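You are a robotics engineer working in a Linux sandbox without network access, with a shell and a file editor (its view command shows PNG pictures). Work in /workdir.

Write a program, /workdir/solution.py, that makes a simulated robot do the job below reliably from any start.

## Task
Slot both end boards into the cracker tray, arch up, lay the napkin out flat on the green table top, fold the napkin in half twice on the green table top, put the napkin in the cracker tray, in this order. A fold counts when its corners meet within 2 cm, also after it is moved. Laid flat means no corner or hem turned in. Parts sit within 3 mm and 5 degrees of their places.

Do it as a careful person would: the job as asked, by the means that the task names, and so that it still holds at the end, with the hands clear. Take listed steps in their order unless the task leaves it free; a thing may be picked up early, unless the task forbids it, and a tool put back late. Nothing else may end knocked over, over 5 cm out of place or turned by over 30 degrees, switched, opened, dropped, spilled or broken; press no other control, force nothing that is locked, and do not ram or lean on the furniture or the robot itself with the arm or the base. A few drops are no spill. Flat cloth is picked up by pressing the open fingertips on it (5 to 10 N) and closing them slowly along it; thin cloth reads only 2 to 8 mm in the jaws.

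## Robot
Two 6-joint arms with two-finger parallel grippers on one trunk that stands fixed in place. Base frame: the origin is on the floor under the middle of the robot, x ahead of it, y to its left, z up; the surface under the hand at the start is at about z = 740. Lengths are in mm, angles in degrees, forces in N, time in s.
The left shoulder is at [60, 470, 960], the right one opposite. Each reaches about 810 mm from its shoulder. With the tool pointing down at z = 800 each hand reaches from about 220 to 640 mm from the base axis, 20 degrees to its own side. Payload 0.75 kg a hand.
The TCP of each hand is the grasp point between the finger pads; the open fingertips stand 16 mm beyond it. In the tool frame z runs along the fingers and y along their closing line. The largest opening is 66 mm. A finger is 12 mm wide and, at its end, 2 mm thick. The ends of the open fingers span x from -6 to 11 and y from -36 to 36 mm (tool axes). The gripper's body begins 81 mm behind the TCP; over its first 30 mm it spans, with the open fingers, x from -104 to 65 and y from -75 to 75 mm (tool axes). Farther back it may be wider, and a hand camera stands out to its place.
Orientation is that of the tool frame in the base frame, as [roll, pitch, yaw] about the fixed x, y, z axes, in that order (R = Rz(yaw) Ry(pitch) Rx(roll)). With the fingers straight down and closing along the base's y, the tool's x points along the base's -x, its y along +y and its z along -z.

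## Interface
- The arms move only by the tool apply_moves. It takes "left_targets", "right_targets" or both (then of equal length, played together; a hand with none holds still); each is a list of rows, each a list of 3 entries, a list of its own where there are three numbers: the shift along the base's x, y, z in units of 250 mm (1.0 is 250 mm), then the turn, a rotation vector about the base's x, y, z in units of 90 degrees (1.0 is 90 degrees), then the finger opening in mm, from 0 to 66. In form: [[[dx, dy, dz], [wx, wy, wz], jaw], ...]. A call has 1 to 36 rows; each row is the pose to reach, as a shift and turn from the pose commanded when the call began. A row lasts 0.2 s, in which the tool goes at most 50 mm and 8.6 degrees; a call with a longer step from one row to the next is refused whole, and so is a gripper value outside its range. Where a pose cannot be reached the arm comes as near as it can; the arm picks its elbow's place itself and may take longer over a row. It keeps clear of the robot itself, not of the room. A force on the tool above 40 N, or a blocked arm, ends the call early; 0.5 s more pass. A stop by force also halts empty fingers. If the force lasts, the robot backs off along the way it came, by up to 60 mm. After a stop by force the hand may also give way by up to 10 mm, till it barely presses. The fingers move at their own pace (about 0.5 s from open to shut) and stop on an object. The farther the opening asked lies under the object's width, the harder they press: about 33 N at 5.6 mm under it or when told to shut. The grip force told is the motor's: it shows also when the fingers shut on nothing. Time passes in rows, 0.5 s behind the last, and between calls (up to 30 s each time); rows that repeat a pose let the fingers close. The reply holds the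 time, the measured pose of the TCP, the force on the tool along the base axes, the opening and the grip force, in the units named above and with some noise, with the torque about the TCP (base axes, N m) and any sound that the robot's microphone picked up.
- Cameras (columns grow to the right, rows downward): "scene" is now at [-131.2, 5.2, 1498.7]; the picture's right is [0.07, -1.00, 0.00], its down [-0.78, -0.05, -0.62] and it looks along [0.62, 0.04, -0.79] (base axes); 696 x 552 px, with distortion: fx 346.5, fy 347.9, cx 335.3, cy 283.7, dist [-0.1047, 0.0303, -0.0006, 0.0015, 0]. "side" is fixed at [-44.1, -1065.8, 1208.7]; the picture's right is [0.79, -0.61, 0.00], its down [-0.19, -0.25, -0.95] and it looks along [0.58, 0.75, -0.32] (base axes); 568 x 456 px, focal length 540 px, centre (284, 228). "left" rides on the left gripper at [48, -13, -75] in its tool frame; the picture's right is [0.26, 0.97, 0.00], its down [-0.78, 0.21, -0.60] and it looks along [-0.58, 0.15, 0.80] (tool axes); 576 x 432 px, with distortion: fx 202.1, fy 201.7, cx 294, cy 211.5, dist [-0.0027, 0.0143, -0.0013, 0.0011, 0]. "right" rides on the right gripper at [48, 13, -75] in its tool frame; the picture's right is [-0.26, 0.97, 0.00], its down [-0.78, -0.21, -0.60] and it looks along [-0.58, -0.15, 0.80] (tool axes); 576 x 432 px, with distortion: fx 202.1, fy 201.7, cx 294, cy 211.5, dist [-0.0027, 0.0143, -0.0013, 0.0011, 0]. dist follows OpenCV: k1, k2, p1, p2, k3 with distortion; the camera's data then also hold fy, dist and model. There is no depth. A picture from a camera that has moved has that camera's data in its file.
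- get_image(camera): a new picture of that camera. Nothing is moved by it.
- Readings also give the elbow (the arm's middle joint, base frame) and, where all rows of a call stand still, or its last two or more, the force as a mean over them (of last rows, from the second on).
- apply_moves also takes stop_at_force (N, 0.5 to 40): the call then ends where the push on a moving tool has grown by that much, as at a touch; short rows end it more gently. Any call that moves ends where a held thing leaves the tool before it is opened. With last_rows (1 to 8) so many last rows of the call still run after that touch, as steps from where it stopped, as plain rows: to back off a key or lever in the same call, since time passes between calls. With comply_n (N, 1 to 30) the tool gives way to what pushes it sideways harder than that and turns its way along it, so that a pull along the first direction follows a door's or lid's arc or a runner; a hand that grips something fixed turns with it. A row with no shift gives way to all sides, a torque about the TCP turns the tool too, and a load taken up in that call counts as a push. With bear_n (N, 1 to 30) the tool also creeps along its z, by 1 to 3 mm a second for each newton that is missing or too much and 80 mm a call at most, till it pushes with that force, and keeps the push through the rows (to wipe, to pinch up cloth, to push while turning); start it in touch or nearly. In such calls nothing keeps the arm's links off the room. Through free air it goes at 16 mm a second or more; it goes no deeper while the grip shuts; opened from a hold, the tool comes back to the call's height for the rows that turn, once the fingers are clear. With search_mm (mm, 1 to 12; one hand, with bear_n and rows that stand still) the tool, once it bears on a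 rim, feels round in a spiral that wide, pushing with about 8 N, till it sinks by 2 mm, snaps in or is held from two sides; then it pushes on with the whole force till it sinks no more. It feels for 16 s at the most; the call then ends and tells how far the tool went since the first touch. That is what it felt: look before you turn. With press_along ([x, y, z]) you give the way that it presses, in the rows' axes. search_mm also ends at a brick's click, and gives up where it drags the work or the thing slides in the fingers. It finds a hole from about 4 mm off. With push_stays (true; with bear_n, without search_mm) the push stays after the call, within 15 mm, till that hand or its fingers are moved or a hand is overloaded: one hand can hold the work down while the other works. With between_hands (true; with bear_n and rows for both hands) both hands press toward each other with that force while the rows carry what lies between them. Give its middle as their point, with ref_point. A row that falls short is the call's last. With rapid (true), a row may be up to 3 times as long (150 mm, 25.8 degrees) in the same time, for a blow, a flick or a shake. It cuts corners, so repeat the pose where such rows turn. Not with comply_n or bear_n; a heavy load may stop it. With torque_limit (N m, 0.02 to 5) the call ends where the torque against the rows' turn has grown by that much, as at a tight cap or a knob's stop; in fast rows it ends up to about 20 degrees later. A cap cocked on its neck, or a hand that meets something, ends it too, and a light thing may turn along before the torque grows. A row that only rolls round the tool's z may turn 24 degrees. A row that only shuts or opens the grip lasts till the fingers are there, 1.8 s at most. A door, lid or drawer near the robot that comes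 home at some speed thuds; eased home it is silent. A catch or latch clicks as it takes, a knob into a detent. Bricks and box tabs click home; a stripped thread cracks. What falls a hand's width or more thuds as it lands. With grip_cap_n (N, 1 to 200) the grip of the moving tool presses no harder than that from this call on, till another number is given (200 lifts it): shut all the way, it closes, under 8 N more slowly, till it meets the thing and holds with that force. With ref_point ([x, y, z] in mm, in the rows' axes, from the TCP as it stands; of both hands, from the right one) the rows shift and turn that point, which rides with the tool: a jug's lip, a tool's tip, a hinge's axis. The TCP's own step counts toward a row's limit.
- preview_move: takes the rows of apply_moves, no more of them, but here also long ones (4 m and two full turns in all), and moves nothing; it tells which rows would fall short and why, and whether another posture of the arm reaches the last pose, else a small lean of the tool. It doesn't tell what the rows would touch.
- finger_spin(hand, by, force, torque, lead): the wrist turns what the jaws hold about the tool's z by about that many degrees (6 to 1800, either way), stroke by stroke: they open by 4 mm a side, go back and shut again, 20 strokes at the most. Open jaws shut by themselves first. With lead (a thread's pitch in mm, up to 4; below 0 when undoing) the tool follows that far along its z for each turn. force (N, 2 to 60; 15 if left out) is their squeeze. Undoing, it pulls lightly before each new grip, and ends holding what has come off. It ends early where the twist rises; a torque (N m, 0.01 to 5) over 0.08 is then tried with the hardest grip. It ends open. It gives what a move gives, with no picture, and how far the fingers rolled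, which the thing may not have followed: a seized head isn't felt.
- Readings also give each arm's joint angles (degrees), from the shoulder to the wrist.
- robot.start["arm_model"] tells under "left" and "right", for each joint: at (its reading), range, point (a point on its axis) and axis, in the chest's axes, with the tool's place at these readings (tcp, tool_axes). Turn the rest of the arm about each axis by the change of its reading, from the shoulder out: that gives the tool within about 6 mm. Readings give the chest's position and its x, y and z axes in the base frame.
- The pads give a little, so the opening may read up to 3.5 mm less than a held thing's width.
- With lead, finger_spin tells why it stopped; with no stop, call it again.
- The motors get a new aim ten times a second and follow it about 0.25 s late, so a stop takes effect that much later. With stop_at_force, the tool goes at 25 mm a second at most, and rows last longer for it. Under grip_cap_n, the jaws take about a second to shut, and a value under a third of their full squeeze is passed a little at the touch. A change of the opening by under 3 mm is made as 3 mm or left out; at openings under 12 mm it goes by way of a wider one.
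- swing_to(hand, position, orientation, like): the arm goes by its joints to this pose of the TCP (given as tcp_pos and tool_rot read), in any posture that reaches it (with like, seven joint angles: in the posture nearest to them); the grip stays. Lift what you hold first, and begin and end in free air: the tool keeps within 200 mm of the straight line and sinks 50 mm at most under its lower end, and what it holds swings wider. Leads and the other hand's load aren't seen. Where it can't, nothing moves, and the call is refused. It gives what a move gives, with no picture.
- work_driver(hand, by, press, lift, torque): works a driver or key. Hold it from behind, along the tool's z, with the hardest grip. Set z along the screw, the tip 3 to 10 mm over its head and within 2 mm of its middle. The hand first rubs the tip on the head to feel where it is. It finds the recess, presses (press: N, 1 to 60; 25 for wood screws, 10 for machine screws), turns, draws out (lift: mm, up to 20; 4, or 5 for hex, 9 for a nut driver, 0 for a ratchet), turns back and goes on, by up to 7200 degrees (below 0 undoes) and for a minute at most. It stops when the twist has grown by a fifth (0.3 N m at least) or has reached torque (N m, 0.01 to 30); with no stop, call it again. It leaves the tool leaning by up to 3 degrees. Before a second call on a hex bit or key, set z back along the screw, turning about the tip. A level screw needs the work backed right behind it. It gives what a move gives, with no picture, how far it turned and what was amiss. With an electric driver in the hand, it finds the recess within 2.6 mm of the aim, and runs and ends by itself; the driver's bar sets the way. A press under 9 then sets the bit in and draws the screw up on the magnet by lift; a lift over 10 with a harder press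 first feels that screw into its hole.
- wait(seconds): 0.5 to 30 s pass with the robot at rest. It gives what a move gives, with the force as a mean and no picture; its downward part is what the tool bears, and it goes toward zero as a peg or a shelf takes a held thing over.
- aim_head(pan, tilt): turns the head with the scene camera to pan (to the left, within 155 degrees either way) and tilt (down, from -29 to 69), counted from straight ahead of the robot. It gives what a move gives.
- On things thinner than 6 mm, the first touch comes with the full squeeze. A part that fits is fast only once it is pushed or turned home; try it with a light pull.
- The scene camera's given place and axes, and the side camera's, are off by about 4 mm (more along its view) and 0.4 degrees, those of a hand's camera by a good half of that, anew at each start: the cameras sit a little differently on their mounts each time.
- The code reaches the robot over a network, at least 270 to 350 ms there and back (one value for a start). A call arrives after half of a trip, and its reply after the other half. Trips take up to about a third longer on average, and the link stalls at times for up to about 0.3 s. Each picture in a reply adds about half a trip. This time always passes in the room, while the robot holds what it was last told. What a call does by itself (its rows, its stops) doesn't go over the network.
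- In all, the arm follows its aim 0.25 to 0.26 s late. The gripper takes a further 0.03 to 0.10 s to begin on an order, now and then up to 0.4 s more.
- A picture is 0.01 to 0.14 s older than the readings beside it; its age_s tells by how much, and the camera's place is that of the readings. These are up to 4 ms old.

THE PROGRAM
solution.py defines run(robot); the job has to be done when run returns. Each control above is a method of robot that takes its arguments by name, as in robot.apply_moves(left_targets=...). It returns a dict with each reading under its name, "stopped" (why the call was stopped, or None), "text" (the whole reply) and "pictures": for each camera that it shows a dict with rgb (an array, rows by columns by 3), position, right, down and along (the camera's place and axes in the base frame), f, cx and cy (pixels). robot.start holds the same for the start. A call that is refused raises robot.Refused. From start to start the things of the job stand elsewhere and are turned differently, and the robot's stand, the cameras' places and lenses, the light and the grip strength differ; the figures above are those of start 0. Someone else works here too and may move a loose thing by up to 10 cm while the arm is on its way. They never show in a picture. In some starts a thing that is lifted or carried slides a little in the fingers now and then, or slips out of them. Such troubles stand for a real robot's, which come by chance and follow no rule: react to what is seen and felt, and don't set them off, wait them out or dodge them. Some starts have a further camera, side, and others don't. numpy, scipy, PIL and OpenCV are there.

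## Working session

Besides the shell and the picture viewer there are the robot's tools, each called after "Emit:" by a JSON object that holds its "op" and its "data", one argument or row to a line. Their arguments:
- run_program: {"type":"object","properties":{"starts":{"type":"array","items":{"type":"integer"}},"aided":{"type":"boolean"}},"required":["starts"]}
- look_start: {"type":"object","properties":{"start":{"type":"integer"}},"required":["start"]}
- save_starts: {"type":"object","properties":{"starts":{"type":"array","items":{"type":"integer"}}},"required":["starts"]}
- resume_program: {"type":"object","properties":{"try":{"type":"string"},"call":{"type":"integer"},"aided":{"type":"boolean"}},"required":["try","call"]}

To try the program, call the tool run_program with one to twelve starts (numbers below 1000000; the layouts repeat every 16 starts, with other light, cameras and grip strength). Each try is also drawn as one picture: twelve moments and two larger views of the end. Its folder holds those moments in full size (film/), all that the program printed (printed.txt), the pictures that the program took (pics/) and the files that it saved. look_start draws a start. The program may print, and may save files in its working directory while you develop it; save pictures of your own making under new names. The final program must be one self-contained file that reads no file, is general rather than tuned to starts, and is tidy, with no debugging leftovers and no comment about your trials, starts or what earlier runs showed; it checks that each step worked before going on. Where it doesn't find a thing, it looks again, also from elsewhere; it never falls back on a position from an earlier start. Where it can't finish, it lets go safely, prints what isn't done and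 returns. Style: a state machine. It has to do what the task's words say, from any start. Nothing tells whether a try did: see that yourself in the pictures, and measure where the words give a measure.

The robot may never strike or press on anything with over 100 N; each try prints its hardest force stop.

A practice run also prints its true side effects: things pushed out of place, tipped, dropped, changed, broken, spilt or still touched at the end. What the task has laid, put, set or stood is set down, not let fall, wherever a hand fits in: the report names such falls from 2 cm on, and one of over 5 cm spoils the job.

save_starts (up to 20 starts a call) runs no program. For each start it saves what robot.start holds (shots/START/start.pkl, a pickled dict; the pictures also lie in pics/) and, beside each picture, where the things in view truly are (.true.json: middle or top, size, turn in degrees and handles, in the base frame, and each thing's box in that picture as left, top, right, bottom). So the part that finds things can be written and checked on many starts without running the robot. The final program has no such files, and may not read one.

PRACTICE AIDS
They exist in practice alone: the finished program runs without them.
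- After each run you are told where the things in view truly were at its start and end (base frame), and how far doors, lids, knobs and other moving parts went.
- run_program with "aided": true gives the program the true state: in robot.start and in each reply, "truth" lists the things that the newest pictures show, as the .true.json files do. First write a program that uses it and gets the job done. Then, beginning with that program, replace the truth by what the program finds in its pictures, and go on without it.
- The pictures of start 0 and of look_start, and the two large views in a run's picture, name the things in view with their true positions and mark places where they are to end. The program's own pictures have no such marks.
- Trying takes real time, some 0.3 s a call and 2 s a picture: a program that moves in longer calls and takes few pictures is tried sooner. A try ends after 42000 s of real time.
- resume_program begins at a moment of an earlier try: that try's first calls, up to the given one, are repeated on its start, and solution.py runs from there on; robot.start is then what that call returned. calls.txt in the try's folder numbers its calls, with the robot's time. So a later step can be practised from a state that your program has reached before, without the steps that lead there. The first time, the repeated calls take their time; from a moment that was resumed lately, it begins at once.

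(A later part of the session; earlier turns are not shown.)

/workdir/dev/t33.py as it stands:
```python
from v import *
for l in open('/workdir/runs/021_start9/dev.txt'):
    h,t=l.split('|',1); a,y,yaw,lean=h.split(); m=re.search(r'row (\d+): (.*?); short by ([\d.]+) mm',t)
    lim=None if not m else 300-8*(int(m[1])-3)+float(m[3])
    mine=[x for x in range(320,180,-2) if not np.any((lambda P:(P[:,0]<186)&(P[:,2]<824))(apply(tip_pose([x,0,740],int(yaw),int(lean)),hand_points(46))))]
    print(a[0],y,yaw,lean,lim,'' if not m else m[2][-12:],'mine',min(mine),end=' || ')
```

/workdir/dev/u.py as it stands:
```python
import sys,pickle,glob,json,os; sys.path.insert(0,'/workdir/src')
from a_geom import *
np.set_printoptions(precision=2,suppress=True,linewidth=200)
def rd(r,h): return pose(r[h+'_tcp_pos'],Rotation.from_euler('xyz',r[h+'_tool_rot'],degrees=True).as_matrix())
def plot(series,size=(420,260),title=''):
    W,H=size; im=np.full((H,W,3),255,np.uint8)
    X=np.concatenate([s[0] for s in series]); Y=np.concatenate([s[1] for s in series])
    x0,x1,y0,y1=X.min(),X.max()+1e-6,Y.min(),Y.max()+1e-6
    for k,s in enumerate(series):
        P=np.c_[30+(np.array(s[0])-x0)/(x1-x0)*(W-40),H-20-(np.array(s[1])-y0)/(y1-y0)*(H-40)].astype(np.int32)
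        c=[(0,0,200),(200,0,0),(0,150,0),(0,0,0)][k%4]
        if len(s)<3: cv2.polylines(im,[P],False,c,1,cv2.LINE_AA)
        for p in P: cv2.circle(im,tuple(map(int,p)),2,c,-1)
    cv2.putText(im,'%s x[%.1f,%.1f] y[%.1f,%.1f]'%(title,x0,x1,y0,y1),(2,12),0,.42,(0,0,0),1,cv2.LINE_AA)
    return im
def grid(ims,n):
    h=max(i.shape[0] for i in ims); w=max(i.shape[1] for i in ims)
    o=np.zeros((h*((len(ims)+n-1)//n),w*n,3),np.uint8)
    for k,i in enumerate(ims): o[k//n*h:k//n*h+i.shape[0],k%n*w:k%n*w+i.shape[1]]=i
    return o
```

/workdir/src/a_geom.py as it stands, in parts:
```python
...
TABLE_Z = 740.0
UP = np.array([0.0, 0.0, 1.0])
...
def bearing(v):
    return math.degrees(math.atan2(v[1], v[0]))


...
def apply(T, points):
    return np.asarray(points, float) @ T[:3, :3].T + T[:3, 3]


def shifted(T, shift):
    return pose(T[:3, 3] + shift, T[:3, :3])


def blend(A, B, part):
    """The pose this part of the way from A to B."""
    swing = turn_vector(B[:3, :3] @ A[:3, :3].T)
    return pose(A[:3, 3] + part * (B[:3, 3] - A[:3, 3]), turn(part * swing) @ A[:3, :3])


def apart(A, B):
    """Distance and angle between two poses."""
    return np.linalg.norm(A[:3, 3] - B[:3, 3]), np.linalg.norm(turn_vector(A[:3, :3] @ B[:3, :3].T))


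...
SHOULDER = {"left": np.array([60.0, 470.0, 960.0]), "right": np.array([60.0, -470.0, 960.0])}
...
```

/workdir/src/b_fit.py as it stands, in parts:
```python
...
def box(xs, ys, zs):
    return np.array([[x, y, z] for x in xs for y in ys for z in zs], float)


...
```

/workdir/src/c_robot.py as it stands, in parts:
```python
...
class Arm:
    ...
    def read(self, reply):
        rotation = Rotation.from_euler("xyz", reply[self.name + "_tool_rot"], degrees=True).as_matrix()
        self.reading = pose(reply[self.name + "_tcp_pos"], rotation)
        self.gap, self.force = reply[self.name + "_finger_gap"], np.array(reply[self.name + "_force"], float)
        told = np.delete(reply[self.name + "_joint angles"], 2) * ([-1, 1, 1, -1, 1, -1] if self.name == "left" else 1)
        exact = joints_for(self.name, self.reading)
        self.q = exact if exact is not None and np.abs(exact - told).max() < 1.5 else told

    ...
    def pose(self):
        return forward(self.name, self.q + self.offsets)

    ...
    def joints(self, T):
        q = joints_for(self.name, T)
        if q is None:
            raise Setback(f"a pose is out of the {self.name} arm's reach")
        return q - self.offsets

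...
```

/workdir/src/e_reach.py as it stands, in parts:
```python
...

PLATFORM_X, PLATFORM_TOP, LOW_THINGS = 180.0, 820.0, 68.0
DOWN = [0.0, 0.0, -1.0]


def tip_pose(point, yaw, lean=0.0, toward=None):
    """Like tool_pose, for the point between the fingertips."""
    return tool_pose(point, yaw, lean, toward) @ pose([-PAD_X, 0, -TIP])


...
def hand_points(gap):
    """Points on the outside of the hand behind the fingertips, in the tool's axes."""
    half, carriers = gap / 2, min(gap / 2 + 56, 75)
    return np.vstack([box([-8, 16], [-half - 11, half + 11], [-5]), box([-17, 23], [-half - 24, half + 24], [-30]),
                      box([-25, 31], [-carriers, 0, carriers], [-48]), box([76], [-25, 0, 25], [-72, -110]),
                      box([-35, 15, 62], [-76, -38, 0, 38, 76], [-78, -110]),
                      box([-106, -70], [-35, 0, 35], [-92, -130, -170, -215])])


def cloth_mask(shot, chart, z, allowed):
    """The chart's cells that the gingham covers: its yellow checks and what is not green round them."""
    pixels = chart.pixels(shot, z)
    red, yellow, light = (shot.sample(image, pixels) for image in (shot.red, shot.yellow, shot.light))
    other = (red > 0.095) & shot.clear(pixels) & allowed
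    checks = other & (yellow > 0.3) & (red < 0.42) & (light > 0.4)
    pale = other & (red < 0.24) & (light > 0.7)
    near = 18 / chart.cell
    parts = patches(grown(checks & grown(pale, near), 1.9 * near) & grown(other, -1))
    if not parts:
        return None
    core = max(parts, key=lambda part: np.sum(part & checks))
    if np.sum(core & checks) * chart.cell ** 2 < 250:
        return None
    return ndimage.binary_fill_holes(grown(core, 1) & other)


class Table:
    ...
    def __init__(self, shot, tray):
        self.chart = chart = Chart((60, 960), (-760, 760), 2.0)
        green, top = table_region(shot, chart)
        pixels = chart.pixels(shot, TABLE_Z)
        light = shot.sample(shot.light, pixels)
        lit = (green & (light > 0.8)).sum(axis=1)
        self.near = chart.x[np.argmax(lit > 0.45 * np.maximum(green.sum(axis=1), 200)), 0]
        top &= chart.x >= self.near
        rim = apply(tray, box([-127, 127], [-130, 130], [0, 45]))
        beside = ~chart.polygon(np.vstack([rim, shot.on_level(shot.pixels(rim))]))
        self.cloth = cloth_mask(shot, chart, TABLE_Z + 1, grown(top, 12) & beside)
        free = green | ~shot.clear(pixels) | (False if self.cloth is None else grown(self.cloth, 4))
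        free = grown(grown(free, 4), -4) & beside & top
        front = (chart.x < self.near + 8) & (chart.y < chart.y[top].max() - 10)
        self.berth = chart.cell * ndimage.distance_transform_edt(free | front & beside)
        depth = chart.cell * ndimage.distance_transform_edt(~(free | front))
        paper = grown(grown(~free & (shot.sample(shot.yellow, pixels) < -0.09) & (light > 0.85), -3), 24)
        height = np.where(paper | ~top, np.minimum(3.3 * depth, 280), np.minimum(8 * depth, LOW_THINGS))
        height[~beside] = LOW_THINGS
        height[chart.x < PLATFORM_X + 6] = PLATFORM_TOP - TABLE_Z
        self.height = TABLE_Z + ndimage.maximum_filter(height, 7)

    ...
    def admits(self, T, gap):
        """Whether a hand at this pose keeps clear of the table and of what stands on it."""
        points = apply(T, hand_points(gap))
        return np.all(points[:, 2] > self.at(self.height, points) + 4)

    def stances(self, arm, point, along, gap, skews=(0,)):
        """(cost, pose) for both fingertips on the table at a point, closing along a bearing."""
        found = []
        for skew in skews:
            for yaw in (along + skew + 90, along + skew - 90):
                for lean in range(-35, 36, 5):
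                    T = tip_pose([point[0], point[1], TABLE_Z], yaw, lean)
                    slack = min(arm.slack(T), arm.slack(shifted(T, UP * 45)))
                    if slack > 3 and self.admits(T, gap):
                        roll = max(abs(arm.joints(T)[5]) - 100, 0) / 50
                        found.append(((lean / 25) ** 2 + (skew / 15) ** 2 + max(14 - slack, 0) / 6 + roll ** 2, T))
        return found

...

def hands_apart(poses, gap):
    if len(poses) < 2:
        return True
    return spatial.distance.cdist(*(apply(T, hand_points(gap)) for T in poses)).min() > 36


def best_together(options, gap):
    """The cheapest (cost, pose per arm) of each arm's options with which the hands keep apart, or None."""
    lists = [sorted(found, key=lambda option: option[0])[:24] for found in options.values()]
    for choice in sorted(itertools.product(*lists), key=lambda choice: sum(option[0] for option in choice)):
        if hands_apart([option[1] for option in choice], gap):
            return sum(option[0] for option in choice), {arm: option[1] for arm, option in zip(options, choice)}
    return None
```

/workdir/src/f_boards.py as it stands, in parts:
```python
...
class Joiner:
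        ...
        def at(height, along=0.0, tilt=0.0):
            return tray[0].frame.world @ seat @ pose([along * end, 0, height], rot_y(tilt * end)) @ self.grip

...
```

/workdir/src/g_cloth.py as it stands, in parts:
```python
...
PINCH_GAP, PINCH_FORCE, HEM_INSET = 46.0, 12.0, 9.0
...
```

```bash
cd /workdir/dev; sed -i 's/min(mine)/min(mine+[999])/' t33.py; python3 t33.py | sed "s/robot's body/B/g; s/he shoulder)/SH/g" | cut -c 600-; grep "^left 280 0 0" ../runs/021_start9/dev.txt
```

```text
 B mine 214 || l 0 180 25 None  mine 188 || l 0 135 -25 266.0 B mine 306 || l 0 135 0 227.0 B mine 258 || l 0 225 -25 269.0 B mine 306 || l 0 225 0 238.0 B mine 258 || l 0 225 25 212.0 B mine 238 || l 0 90 -25 251.0 B mine 262 || l 0 90 0 226.0 B mine 262 || l 0 270 0 253.0 B mine 262 || l 0 270 25 255.0 B mine 262 || l 0 0 -25 None  mine 190 || l 0 0 0 208.0 B mine 216 || l 0 0 25 334.0 B mine 999 || r -280 180 -25 269.0 B mine 306 || r -280 180 0 227.0 B mine 214 || r -280 180 25 None  mine 188 || r -280 135 -25 264.0 B mine 306 || r -280 135 0 232.0 B mine 258 || r -280 135 25 207.0 B mine 238 || r -280 225 0 230.0 B mine 258 || r -280 225 25 205.0 B mine 238 || r -280 90 -25 248.0 B mine 262 || r -280 90 0 247.0 B mine 262 || r -280 90 25 248.0 B mine 262 || r -280 270 -25 246.0 B mine 264 || r -280 270 0 243.0 B mine 262 || r -280 270 25 246.0 B mine 262 || r -280 0 -25 None  mine 190 || r -280 0 0 201.0 B mine 216 || r -280 0 25 335.0 B mine 999 || r 0 180 -25 273.0 B mine 306 || r 0 180 0 228.0 B mine 214 || r 0 180 25 None  mine 188 || r 0 135 -25 267.0 B mine 306 || r 0 135 0 234.0 B mine 258 || r 0 135 25 210.0 B mine 238 || r 0 225 -25 265.0 B mine 306 || r 0 225 0 226.0 B mine 258 || r 0 90 0 249.0 B mine 262 || r 0 90 25 252.0 B mine 262 || r 0 270 -25 249.0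 B mine 264 || r 0 270 0 224.0 B mine 262 || r 0 0 -25 None  mine 190 || r 0 0 0 205.0 B mine 216 || r 0 0 25 334.0 B mine 999 || 
left 280 0 0 | left hand would fall short: row 2, 3, 4, 5, 6, 7, 8, 9, 10, 11, 12, 13, 14, 15, 16, 17 (row 2: joint 6 at its end (1 is at the shoulder); short by 4.0 mm and 39.0 degrees; no clear posture reaches the last pose from here; it does with the tool turned by [0.0, 30.0, 0.0] degrees about the base axes)
```

```bash
cd /workdir/dev; cat > t33.py <<'E'
from v import *
D={}
for l in open('/workdir/runs/021_start9/dev.txt'):
    h,t=l.split('|',1); a,y,yaw,lean=h.split(); m=re.search(r'row (\d+): (.*?); short by ([\d.]+) mm',t)
    if m and 'body' not in m[2]: continue
    lim=188 if not m else 300-8*(int(m[1])-3)+float(m[3]); k=(int(yaw),int(lean)); D[k]=max(D.get(k,0),lim)
print(D)
res=[]
for cam in (50,58,66,76):
 for gb in (56,66,76):
  H=hand_points(46).copy(); H[H[:,0]==76,0]=cam; H[H[:,0]==62,0]=min(62,cam); H[:,1]=np.clip(H[:,1],-gb,gb)
  for xe in range(150,200,4):
    for ze in range(800,850,4):
        e=[]
        for (yaw,lean),lim in D.items():
            P=apply(tip_pose([0,0,740],yaw,lean),H); P=P[P[:,2]<ze]; e.append(max(xe-P[:,0].min(),188)-lim)
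        e=np.array(e); res.append((np.sum(np.where(e<0,-5*e,e)),cam,gb,xe,ze,e.round()))
for r in sorted(res,key=lambda r:r[0])[:3]: print(r)
for r in sorted([r for r in res if r[1]==76 and r[2]==76],key=lambda r:r[0])[:3]: print(r)
E
python3 t33.py
```

```text
{(180, -25): 274.0, (180, 0): 233.0, (180, 25): 188, (135, 0): 237.0, (135, 25): 210.0, (225, -25): 269.0, (225, 0): 238.0, (225, 25): 212.0, (90, -25): 251.0, (90, 0): 251.0, (90, 25): 252.0, (270, -25): 252.0, (270, 0): 253.0, (270, 25): 255.0, (135, -25): 267.0, (0, -25): 188, (0, 0): 208.0, (0, 25): 335.0}
(np.float64(167.46157522532724), 58, 76, 178, 832, array([ 6., -1.,  0., 13., 19., 35., 12., 17.,  3.,  2.,  2.,  2.,  0., -1., 37.,  0., -1.,  5.]))
(np.float64(180.63888857806683), 66, 76, 178, 832, array([13.,  7.,  0., 13., 19., 37., 12., 17.,  3.,  2.,  2.,  2.,  0., -1., 39.,  0., -1.,  5.]))
(np.float64(193.68201942113106), 50, 66, 186, 832, array([-7., -1.,  0., 15., 21., 21., 14., 19.,  1.,  1.,  0.,  0., -1., -3., 23.,  0.,  7., 13.]))
(np.float64(199.70196644843332), 76, 76, 178, 832, array([22., 17.,  0., 13., 19., 37., 12., 17.,  3.,  2.,  2.,  2.,  0., -1., 39.,  0., -1.,  5.]))
(np.float64(249.70196644843315), 76, 76, 174, 832, array([18., 13.,  0.,  9., 15., 33.,  8., 13., -1., -2., -2., -2., -4., -5., 35.,  0., -5.,  1.]))
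(np.float64(252.1568004443723), 76, 76, 178, 836, array([22., 17.,  0., 36., 19., 37., 35., 17.,  3.,  3.,  2.,  2.,  1., -1., 39.,  0.,  9.,  5.]))
```

```bash
cd /workdir; grep -n "berth\|\.near\|PLATFORM" src/f_boards.py; python3 - <<'E'
import re
p='/workdir/src/e_reach.py'; s=open(p).read()
s=s.replace('PLATFORM_X, PLATFORM_TOP, LOW_THINGS = 180.0, 820.0, 68.0','PLATFORM_X, PLATFORM_TOP, LOW_THINGS = 176.0, 828.0, 68.0')
s=s.replace("box([76], [-25, 0, 25], [-72, -110])","box([70], [-25, 0, 25], [-72, -110])")
s=s.replace("height[chart.x < PLATFORM_X + 6]","height[chart.x < PLATFORM_X]")
s=s.replace("""        self.berth = chart.cell * ndimage.distance_transform_edt(free | front & beside)
""","""        self.berth = chart.cell * depth_in(free | front & beside)
""")
s=s.replace('''def cloth_mask(''','''def depth_in(mask):
    """For each cell, how many cells it lies inside the mask; below 0 outside."""
    return ndimage.distance_transform_edt(mask) - ndimage.distance_transform_edt(~mask)


def cloth_mask(''')
a=s.index('    def stances('); b=s.index('def hands_apart')
s=s[:a]+'''    def crowding(self, points, margin, front):
        """By how many mm each set of points comes too near to other things, and reaches over this front line."""
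        return (np.maximum(margin - self.at(self.berth, points).min(axis=-1), 0),
                np.maximum(front - points[..., 0].min(axis=-1), 0))

    def stances(self, arm, point, along, gap):
        """(cost, pose) for both fingertips touching the table about a point, closing along a bearing."""
        found = []
        for yaw, lean in itertools.product((along + 90, along - 90), range(-35, 36, 5)):
            T = tip_pose([point[0], point[1], TABLE_Z], yaw, lean) @ pose([np.sign(lean) * PAD_HALF, 0, 0])
            slack = min(arm.slack(T), arm.slack(shifted(T, UP * 45)))
            if slack > 3 and self.admits(T, gap):
                roll = max(abs(arm.joints(T)[5]) - 100, 0) / 50
                found.append(((lean / 25) ** 2 + max(14 - slack, 0) / 6 + roll ** 2, T))
        return found

    def holds(self, arm, point, yaw, last):
        """(cost, pose) for the shut fingertips at a point in the air, coming from the last pose."""
        found, outward = [], bearing(np.asarray(point) - SHOULDER[arm.name])
        roll, low = arm.joints(last)[5], point[2] < TABLE_Z + 25
        leans = [(0, 0)] + [(lean, outward + side) for lean in range(8, 81, 8) for side in (0, -35, 35, -70, 70, -120, 120, 180)
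                            if abs(side) < 60 or lean < 40]
        for lean, toward in leans + [(lean, yaw + side) for lean in range(6, 43, 6) for side in (0, 180)]:
            T = tip_pose(point, yaw, lean, toward)
            slack = arm.slack(T)
            if slack > 4 and abs(arm.joints(T)[5] - roll) < 120 and self.admits(T, PINCH_GAP if low else 12):
                askew = low * (abs(T[2, 1]) > 0.01)
                found.append((lean / 30 + apart(T, last)[1] / 60 + max(14 - slack, 0) / 4 + 2 * askew, T))
        return found

    def carry(self, start, stations):
        """Paths of poses from the start poses through stations (per arm: fingertip point and yaw), or None."""
        paths, last = {arm: [] for arm in start}, start
        for station in stations:
            found = best_together({arm: self.holds(arm, *station[arm], last[arm]) for arm in start}, 12)
            if found is None or any(arm.slack(blend(last[arm], T, part)) < 1
                                    for arm, T in found[1].items() for part in (0.25, 0.5, 0.75)):
                return None
            last = found[1]
            for arm, T in last.items():
                paths[arm].append(T)
        return paths

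    def strokes(self, arm, start, end):
        """(cost, first pose, last pose) for fingertips that slide over the table from one point to another."""
        found = []
        outward = bearing(max(start - SHOULDER[arm.name], end - SHOULDER[arm.name], key=np.linalg.norm))
        for off, lean, side in itertools.product((0, -40, 40, -80, 80), range(0, 46, 9), (0, -45, 45, 180)):
            path = [tip_pose(start + part * (end - start), outward + 180 + off, lean, outward + side) for part in (0, 0.5, 1)]
            slack = min(arm.slack(shifted(T, UP * height)) for T in path for height in (0, 45))
            if slack > 3 and all(self.admits(T, STROKE_GAP) for T in path):
                found.append(((lean / 25) ** 2 + (off / 90) ** 2 + max(14 - slack, 0) / 6, path[0], path[2]))
        return found


'''+s[b:]
s=s.replace('DOWN = [0.0, 0.0, -1.0]\n','DOWN = [0.0, 0.0, -1.0]\nPAD_HALF, PINCH_GAP, STROKE_GAP = 5.2, 46.0, 20.0\n')
open(p,'w').write(s)
E
```

```text
16:    low = points[points[:, 2] < PLATFORM_TOP + 6]
17:    return not np.any(low[:, 0] < PLATFORM_X + 6) and all(body.clearance(points) > margin for body in bodies)
116:        self.rig.move({self.arm: self.arm.nearest(shifted(self.arm.pose, UP * 55))}, speed=110)
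153:        self.rig.move({arm: [arm.nearest(shifted(start, UP * height)) for height in (45, CARRY_LIFT)]}, speed=120)
209:        rig.move({arm: arm.nearest(shifted(arm.pose, UP * 45))}, speed=70)
```

```bash
cd /workdir; cat src/f_boards.py
```

```text
# ---------------------------------------------------------------- the end boards

GRIP_Z, BOARD_JAW, SLOT_DEPTH, CARRY_LIFT = BOARD_HEIGHT - 13, 30.0, WALL_TOP - TRAY_FLOOR, 84.0
GRIPS = [(yaw, lean, along) for yaw in (0, 180) for lean in (30, 35, 20, 10, 0) for along in (0, -15, 15, -30, 30, -42, 42)]


def board_grip(yaw, lean, along):
    """The tool on a board's top edge, in the board's axes."""
    return tool_pose([along, 0, GRIP_Z], yaw, lean) @ pose([-PAD_X, 0, 0])


def keeps_clear(T, gap, bodies, margin=4.0):
    points = apply(T, hand_points(gap))
    low = points[points[:, 2] < PLATFORM_TOP + 6]
    return not np.any(low[:, 0] < PLATFORM_X + 6) and all(body.clearance(points) > margin for body in bodies)


def ease(arm, T, heights):
    """A cost that grows toward the end of the arm's reach at a pose and these heights over it; inf beyond."""
    slack = min(arm.slack(shifted(T, UP * height)) for height in heights)
    return np.inf if slack < 2 else (max(9 - slack, 0) / 4) ** 2


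def tipped_poses(arm, board, grip, height):
    """(cost, tool pose, degrees) for a grip on a board that is tipped toward the robot about this height."""
    pivot = pose(UP * height)
    for tipped in (0, 4, 8, 12, 18, 26):
        T = board @ pivot @ pose(rotation=rot_x(tipped)) @ inverse(pivot) @ grip
        cost = ease(arm, T, (0, 45)) + (tipped / 6) ** 2 + 8 * (tipped > 8)
        if cost < np.inf:
            yield cost, T, tipped
        if cost < 0.5:
            return


def ways_to_take(arm, board, others, grips=GRIPS):
    """(cost, tool pose, opening, grip) for a board in the rack."""
    found = []
    for yaw, lean, along in grips:
        grip = board_grip(yaw, lean, along)
        for cost, T, tipped in tipped_poses(arm, board, grip, 25):
            if keeps_clear(T, BOARD_JAW, others):
                found.append((cost + ((lean - 30) / 25) ** 2 + (along / 40) ** 2, T, BOARD_JAW + 0.7 * tipped, grip))
    return sorted(found, key=lambda way: way[0])


def ways_to_seat(arm, start, grip, tray, side):
    """(cost, the board's pose in the tray's axes) for a board held with this grip, coming from the start pose."""
    found = []
    for half_turn in (0, 180):
        seat = slot_pose(side) @ pose(rotation=rot_z(half_turn))
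        T = tray[0].frame.world @ seat @ grip
        cost = ease(arm, T, (0, CARRY_LIFT))
        if cost < np.inf and keeps_clear(T, BOARD_JAW, tray):
            roll = arm.joints(T)[5]
            found.append((cost + (max(abs(roll) - 110, 0) / 50) ** 2 + abs(roll - arm.joints(start)[5]) / 150, seat))
    return sorted(found, key=lambda way: way[0])


def plan_fetch(arm, rack, tray, side):
    """The best (tool pose, opening) that takes the rack's nearest board so that it can go into this slot."""
    plans = []
    for cost, T, jaw, grip in ways_to_take(arm, rack[1].frame.world, rack[2:] + tray)[:30]:
        plans += [(cost + way[0], T, jaw) for way in ways_to_seat(arm, T, grip, tray, side)[:1]]
    if not plans:
        raise Setback("the board is out of reach")
    return min(plans, key=lambda plan: plan[0])[1:]


def plan_pull(arm, rack, grip, tray, table, before):
    """The least (move in its own axes, tool pose) that brings the rack within easy reach, after the moves before."""
    home, options = rack[0].frame.world, []
    outline = np.array([[x, y, 0] for x in np.linspace(-118, 118, 9) for y in (-40, 40)])
    walls = Body(Solid([box([-125, 125], [-128, 128], [-50, 50])]), tray[0].frame)
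    margin = min(walls.clearance(apply(home, outline)) - 1, 10)
    tallest = max(table.at(table.height, apply(home, outline)).max(), TABLE_Z + LOW_THINGS)
    for shift, swing in itertools.product((0, 10, 20, 30, 38, 55, 75), (0, -7, 7, -14, 14, -21, 21)):
        move = pose([0, -shift, 0], rot_z(swing))
        T, (distance, angle) = home @ move, apart(before @ move, pose())
        held = min(tipped_poses(arm, T @ rack[1].frame.local, grip, 8), key=lambda way: way[0], default=None)
        if (held is None or walls.clearance(apply(T, outline)) < margin
                or table.at(table.height, apply(T, outline)).max() > tallest):
            continue
        cost = 0.5 * held[0] + 3 * (shift != 0 or swing != 0) + (distance / 25) ** 2 + (angle / 15) ** 2
        cost += 30 * (distance > 42 or angle > 24)
        if len(rack) == 3:
            ways = ways_to_take(arm, T @ rack[2].frame.guess, tray, GRIPS[::3])
            cost += ways[0][0] if ways else 60
        options.append((cost, move, held[1]))
    return min(options, key=lambda option: option[0])[1:] if options else (pose(), None)


class Joiner:
    """Moves boards from the rack into the tray with one hand, watching with its camera and the scene camera."""

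    def __init__(self, rig, arm):
        self.rig, self.arm = rig, arm
        self.drift, self.grip = np.eye(4), None

    def look(self):
        return [self.rig.look(self.arm, 1.5, 0.5), self.rig.look()]

    def measure(self, shots, bodies, others=()):
        """Fits bodies to the pictures and notes how far the hand truly is from its reading; returns the agreements."""
        scores = fit(shots, bodies, others, outline=(9, 5), edge=(3, 2, 1.5))
        self.drift = self.arm.pose @ inverse(shots[0].hand.world)
        return scores

    def go(self, path, **options):
        return self.rig.move({self.arm: [self.drift @ T for T in path]}, **options)

    def back_off(self):
        self.rig.grip([self.arm], BOARD_JAW)
        self.rig.move({self.arm: self.arm.nearest(shifted(self.arm.pose, UP * 55))}, speed=110)
        self.grip = None

    def holds(self):
        return 5.0 < self.arm.gap < 13.0

    def take(self, rack, T, jaw, tray):
        """Shuts the fingers on the rack's nearest board; returns the rack's bodies as seen from close by."""
        rig, arm = self.rig, self.arm
        on_board = inverse(rack[1].frame.world) @ T
        rig.travel({arm: shifted(T, UP * 45)}, jaw=jaw, height=880)
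        rack = rack_bodies(rack[0].frame.world, [np.sign(body.frame.guess[1, 3]) for body in rack[1:]])
        scores = self.measure(self.look(), rack, tray)
        if scores[:, 1].mean() < 0.45:
            raise Setback("the board is not where it was")
        T = rack[1].frame.world @ on_board
        if self.go([shifted(T, UP * 30), T], speed=70, hold=1)["stopped"]:
            self.back_off()
            raise Setback("the fingers met something on the way to the board")
        rig.settle({arm: self.drift @ T})
        rig.grip([arm], 0.0)
        if not self.holds():
            self.back_off()
            raise Setback("the fingers did not get hold of the board")
        seen = inverse(rack[1].frame.world) @ inverse(self.drift) @ arm.pose
        yaw = 0 if seen[0, 0] > 0 else 180
        lean = math.degrees(math.atan2(seen[0, 2], -seen[2, 2])) * (1 if yaw == 0 else -1)
        self.grip = tool_pose(seen[:3, 3] * [1, 0, 1], yaw, lean)
        return rack

    def pull(self, T):
        """Slides the rack over the table by the board that is held in it."""
        self.go([shifted(inverse(self.drift) @ self.arm.pose, UP * 1.5), shifted(T, UP * 1.5)], speed=45, hold=1)

    def lift(self):
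        arm, start = self.arm, self.arm.pose
        self.rig.move({arm: shifted(start, UP * 20)}, speed=50)
        self.rig.move({arm: [arm.nearest(shifted(start, UP * height)) for height in (45, CARRY_LIFT)]}, speed=120)
        if not self.holds():
            raise Setback("the board slipped from the fingers")

    def board_in_hand(self, shots, others):
        """The held board as the pictures show it: where it was gripped, or else where it has slid to."""
        best, at_pads = (0.0, None), pose(self.grip[:3, 3])
        for drop, tilt in itertools.product((0, 9, -9, 18), (0, 10, -10, 22, -22)):
            slid = inverse(self.grip) @ at_pads @ pose(-UP * drop, rot_y(tilt)) @ inverse(at_pads)
            board = Body(BOARD, Frame(slid, Play([5, 0.3, 4], [0.4, 3, 0.4]), Frame(self.arm.pose)))
            _, score = best_fit(shots, [[board]], others, outline=(9, 5), edge=(3, 2), likeness=board_likeness)
            best = max(best, (score, board.frame.local), key=lambda found: found[0])
            if score > 0.6:
                break
        if best[0] < 0.3:
            raise Setback("the board is not to be seen in the fingers")
        return Body(BOARD, Frame(best[1], Play([4, 0.3, 4], [0.4, 3, 0.4]), shots[0].hand))

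    def aim(self, tray, seated):
        """Measures the tray and the board in the hand anew; returns the tray's bodies."""
        shots, tray = self.look(), tray_bodies(tray[0].frame.world, seated)
        board = self.board_in_hand(shots, tray)
        scores = self.measure(shots, tray + [board])
        self.grip = inverse(board.frame.local)
        if scores[:, 0].max() < 0.5:
            raise Setback("the tray is not where it was")
        return tray

    def seat(self, tray, seat, seated):
        """Enters one end of the board, lays it against the wall, then levels the board and presses it down."""
        def at(height, along=0.0, tilt=0.0):
            return tray[0].frame.world @ seat @ pose([along * end, 0, height], rot_y(tilt * end)) @ self.grip

        rig, arm, end = self.rig, self.arm, np.sign(self.grip[0, 0])
        self.drift = np.eye(4)
        rig.travel({arm: at(SLOT_DEPTH + 20)}, height=TABLE_Z + GRIP_Z + CARRY_LIFT)
        for _ in range(3):
            tray = self.aim(tray, seated)
            goal = self.drift @ at(SLOT_DEPTH + 20)
            if np.dot(apart(arm.pose, goal), [1.0, 2.0]) < 12:
                break
            if not keeps_clear(at(0), BOARD_JAW, tray):
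                raise Setback("the board has turned too far in the fingers")
            rig.move({arm: goal}, speed=80)
        self.go([at(SLOT_DEPTH + 12, -2.5, 3.5)], speed=60, hold=1)
        rig.settle({arm: self.drift @ at(SLOT_DEPTH + 12, -2.5, 3.5)}, 1.2)
        way = [at(SLOT_DEPTH - 3, -2.5, 3.5), at(SLOT_DEPTH - 3, 1.8, 3.5), at(SLOT_DEPTH - 12, 1.5)]
        if not self.go(way, speed=22, hold=1, stop_at_force=22)["stopped"]:
            self.go([at(12, 1.5)], speed=25, stop_at_force=22)
            rig.play({arm: [(arm.q, 0.0)] * 6}, bear_n=9, press_along=DOWN)
        if self.holds() and (inverse(self.drift) @ arm.pose)[2, 3] < at(7)[2, 3]:
            tray = self.aim(tray, seated)
            off = inverse(at(0) @ inverse(self.grip)) @ inverse(self.drift) @ arm.pose @ inverse(self.grip)
            if np.abs(apply(off, box([-BOARD_HALF, BOARD_HALF], [0], [0]))[:, 1:]).max() < 4:
                self.back_off()
                return tray
        rig.move({arm: arm.nearest(shifted(arm.pose, UP * 45))}, speed=70)
        raise Setback("the board did not go into its slot")
```

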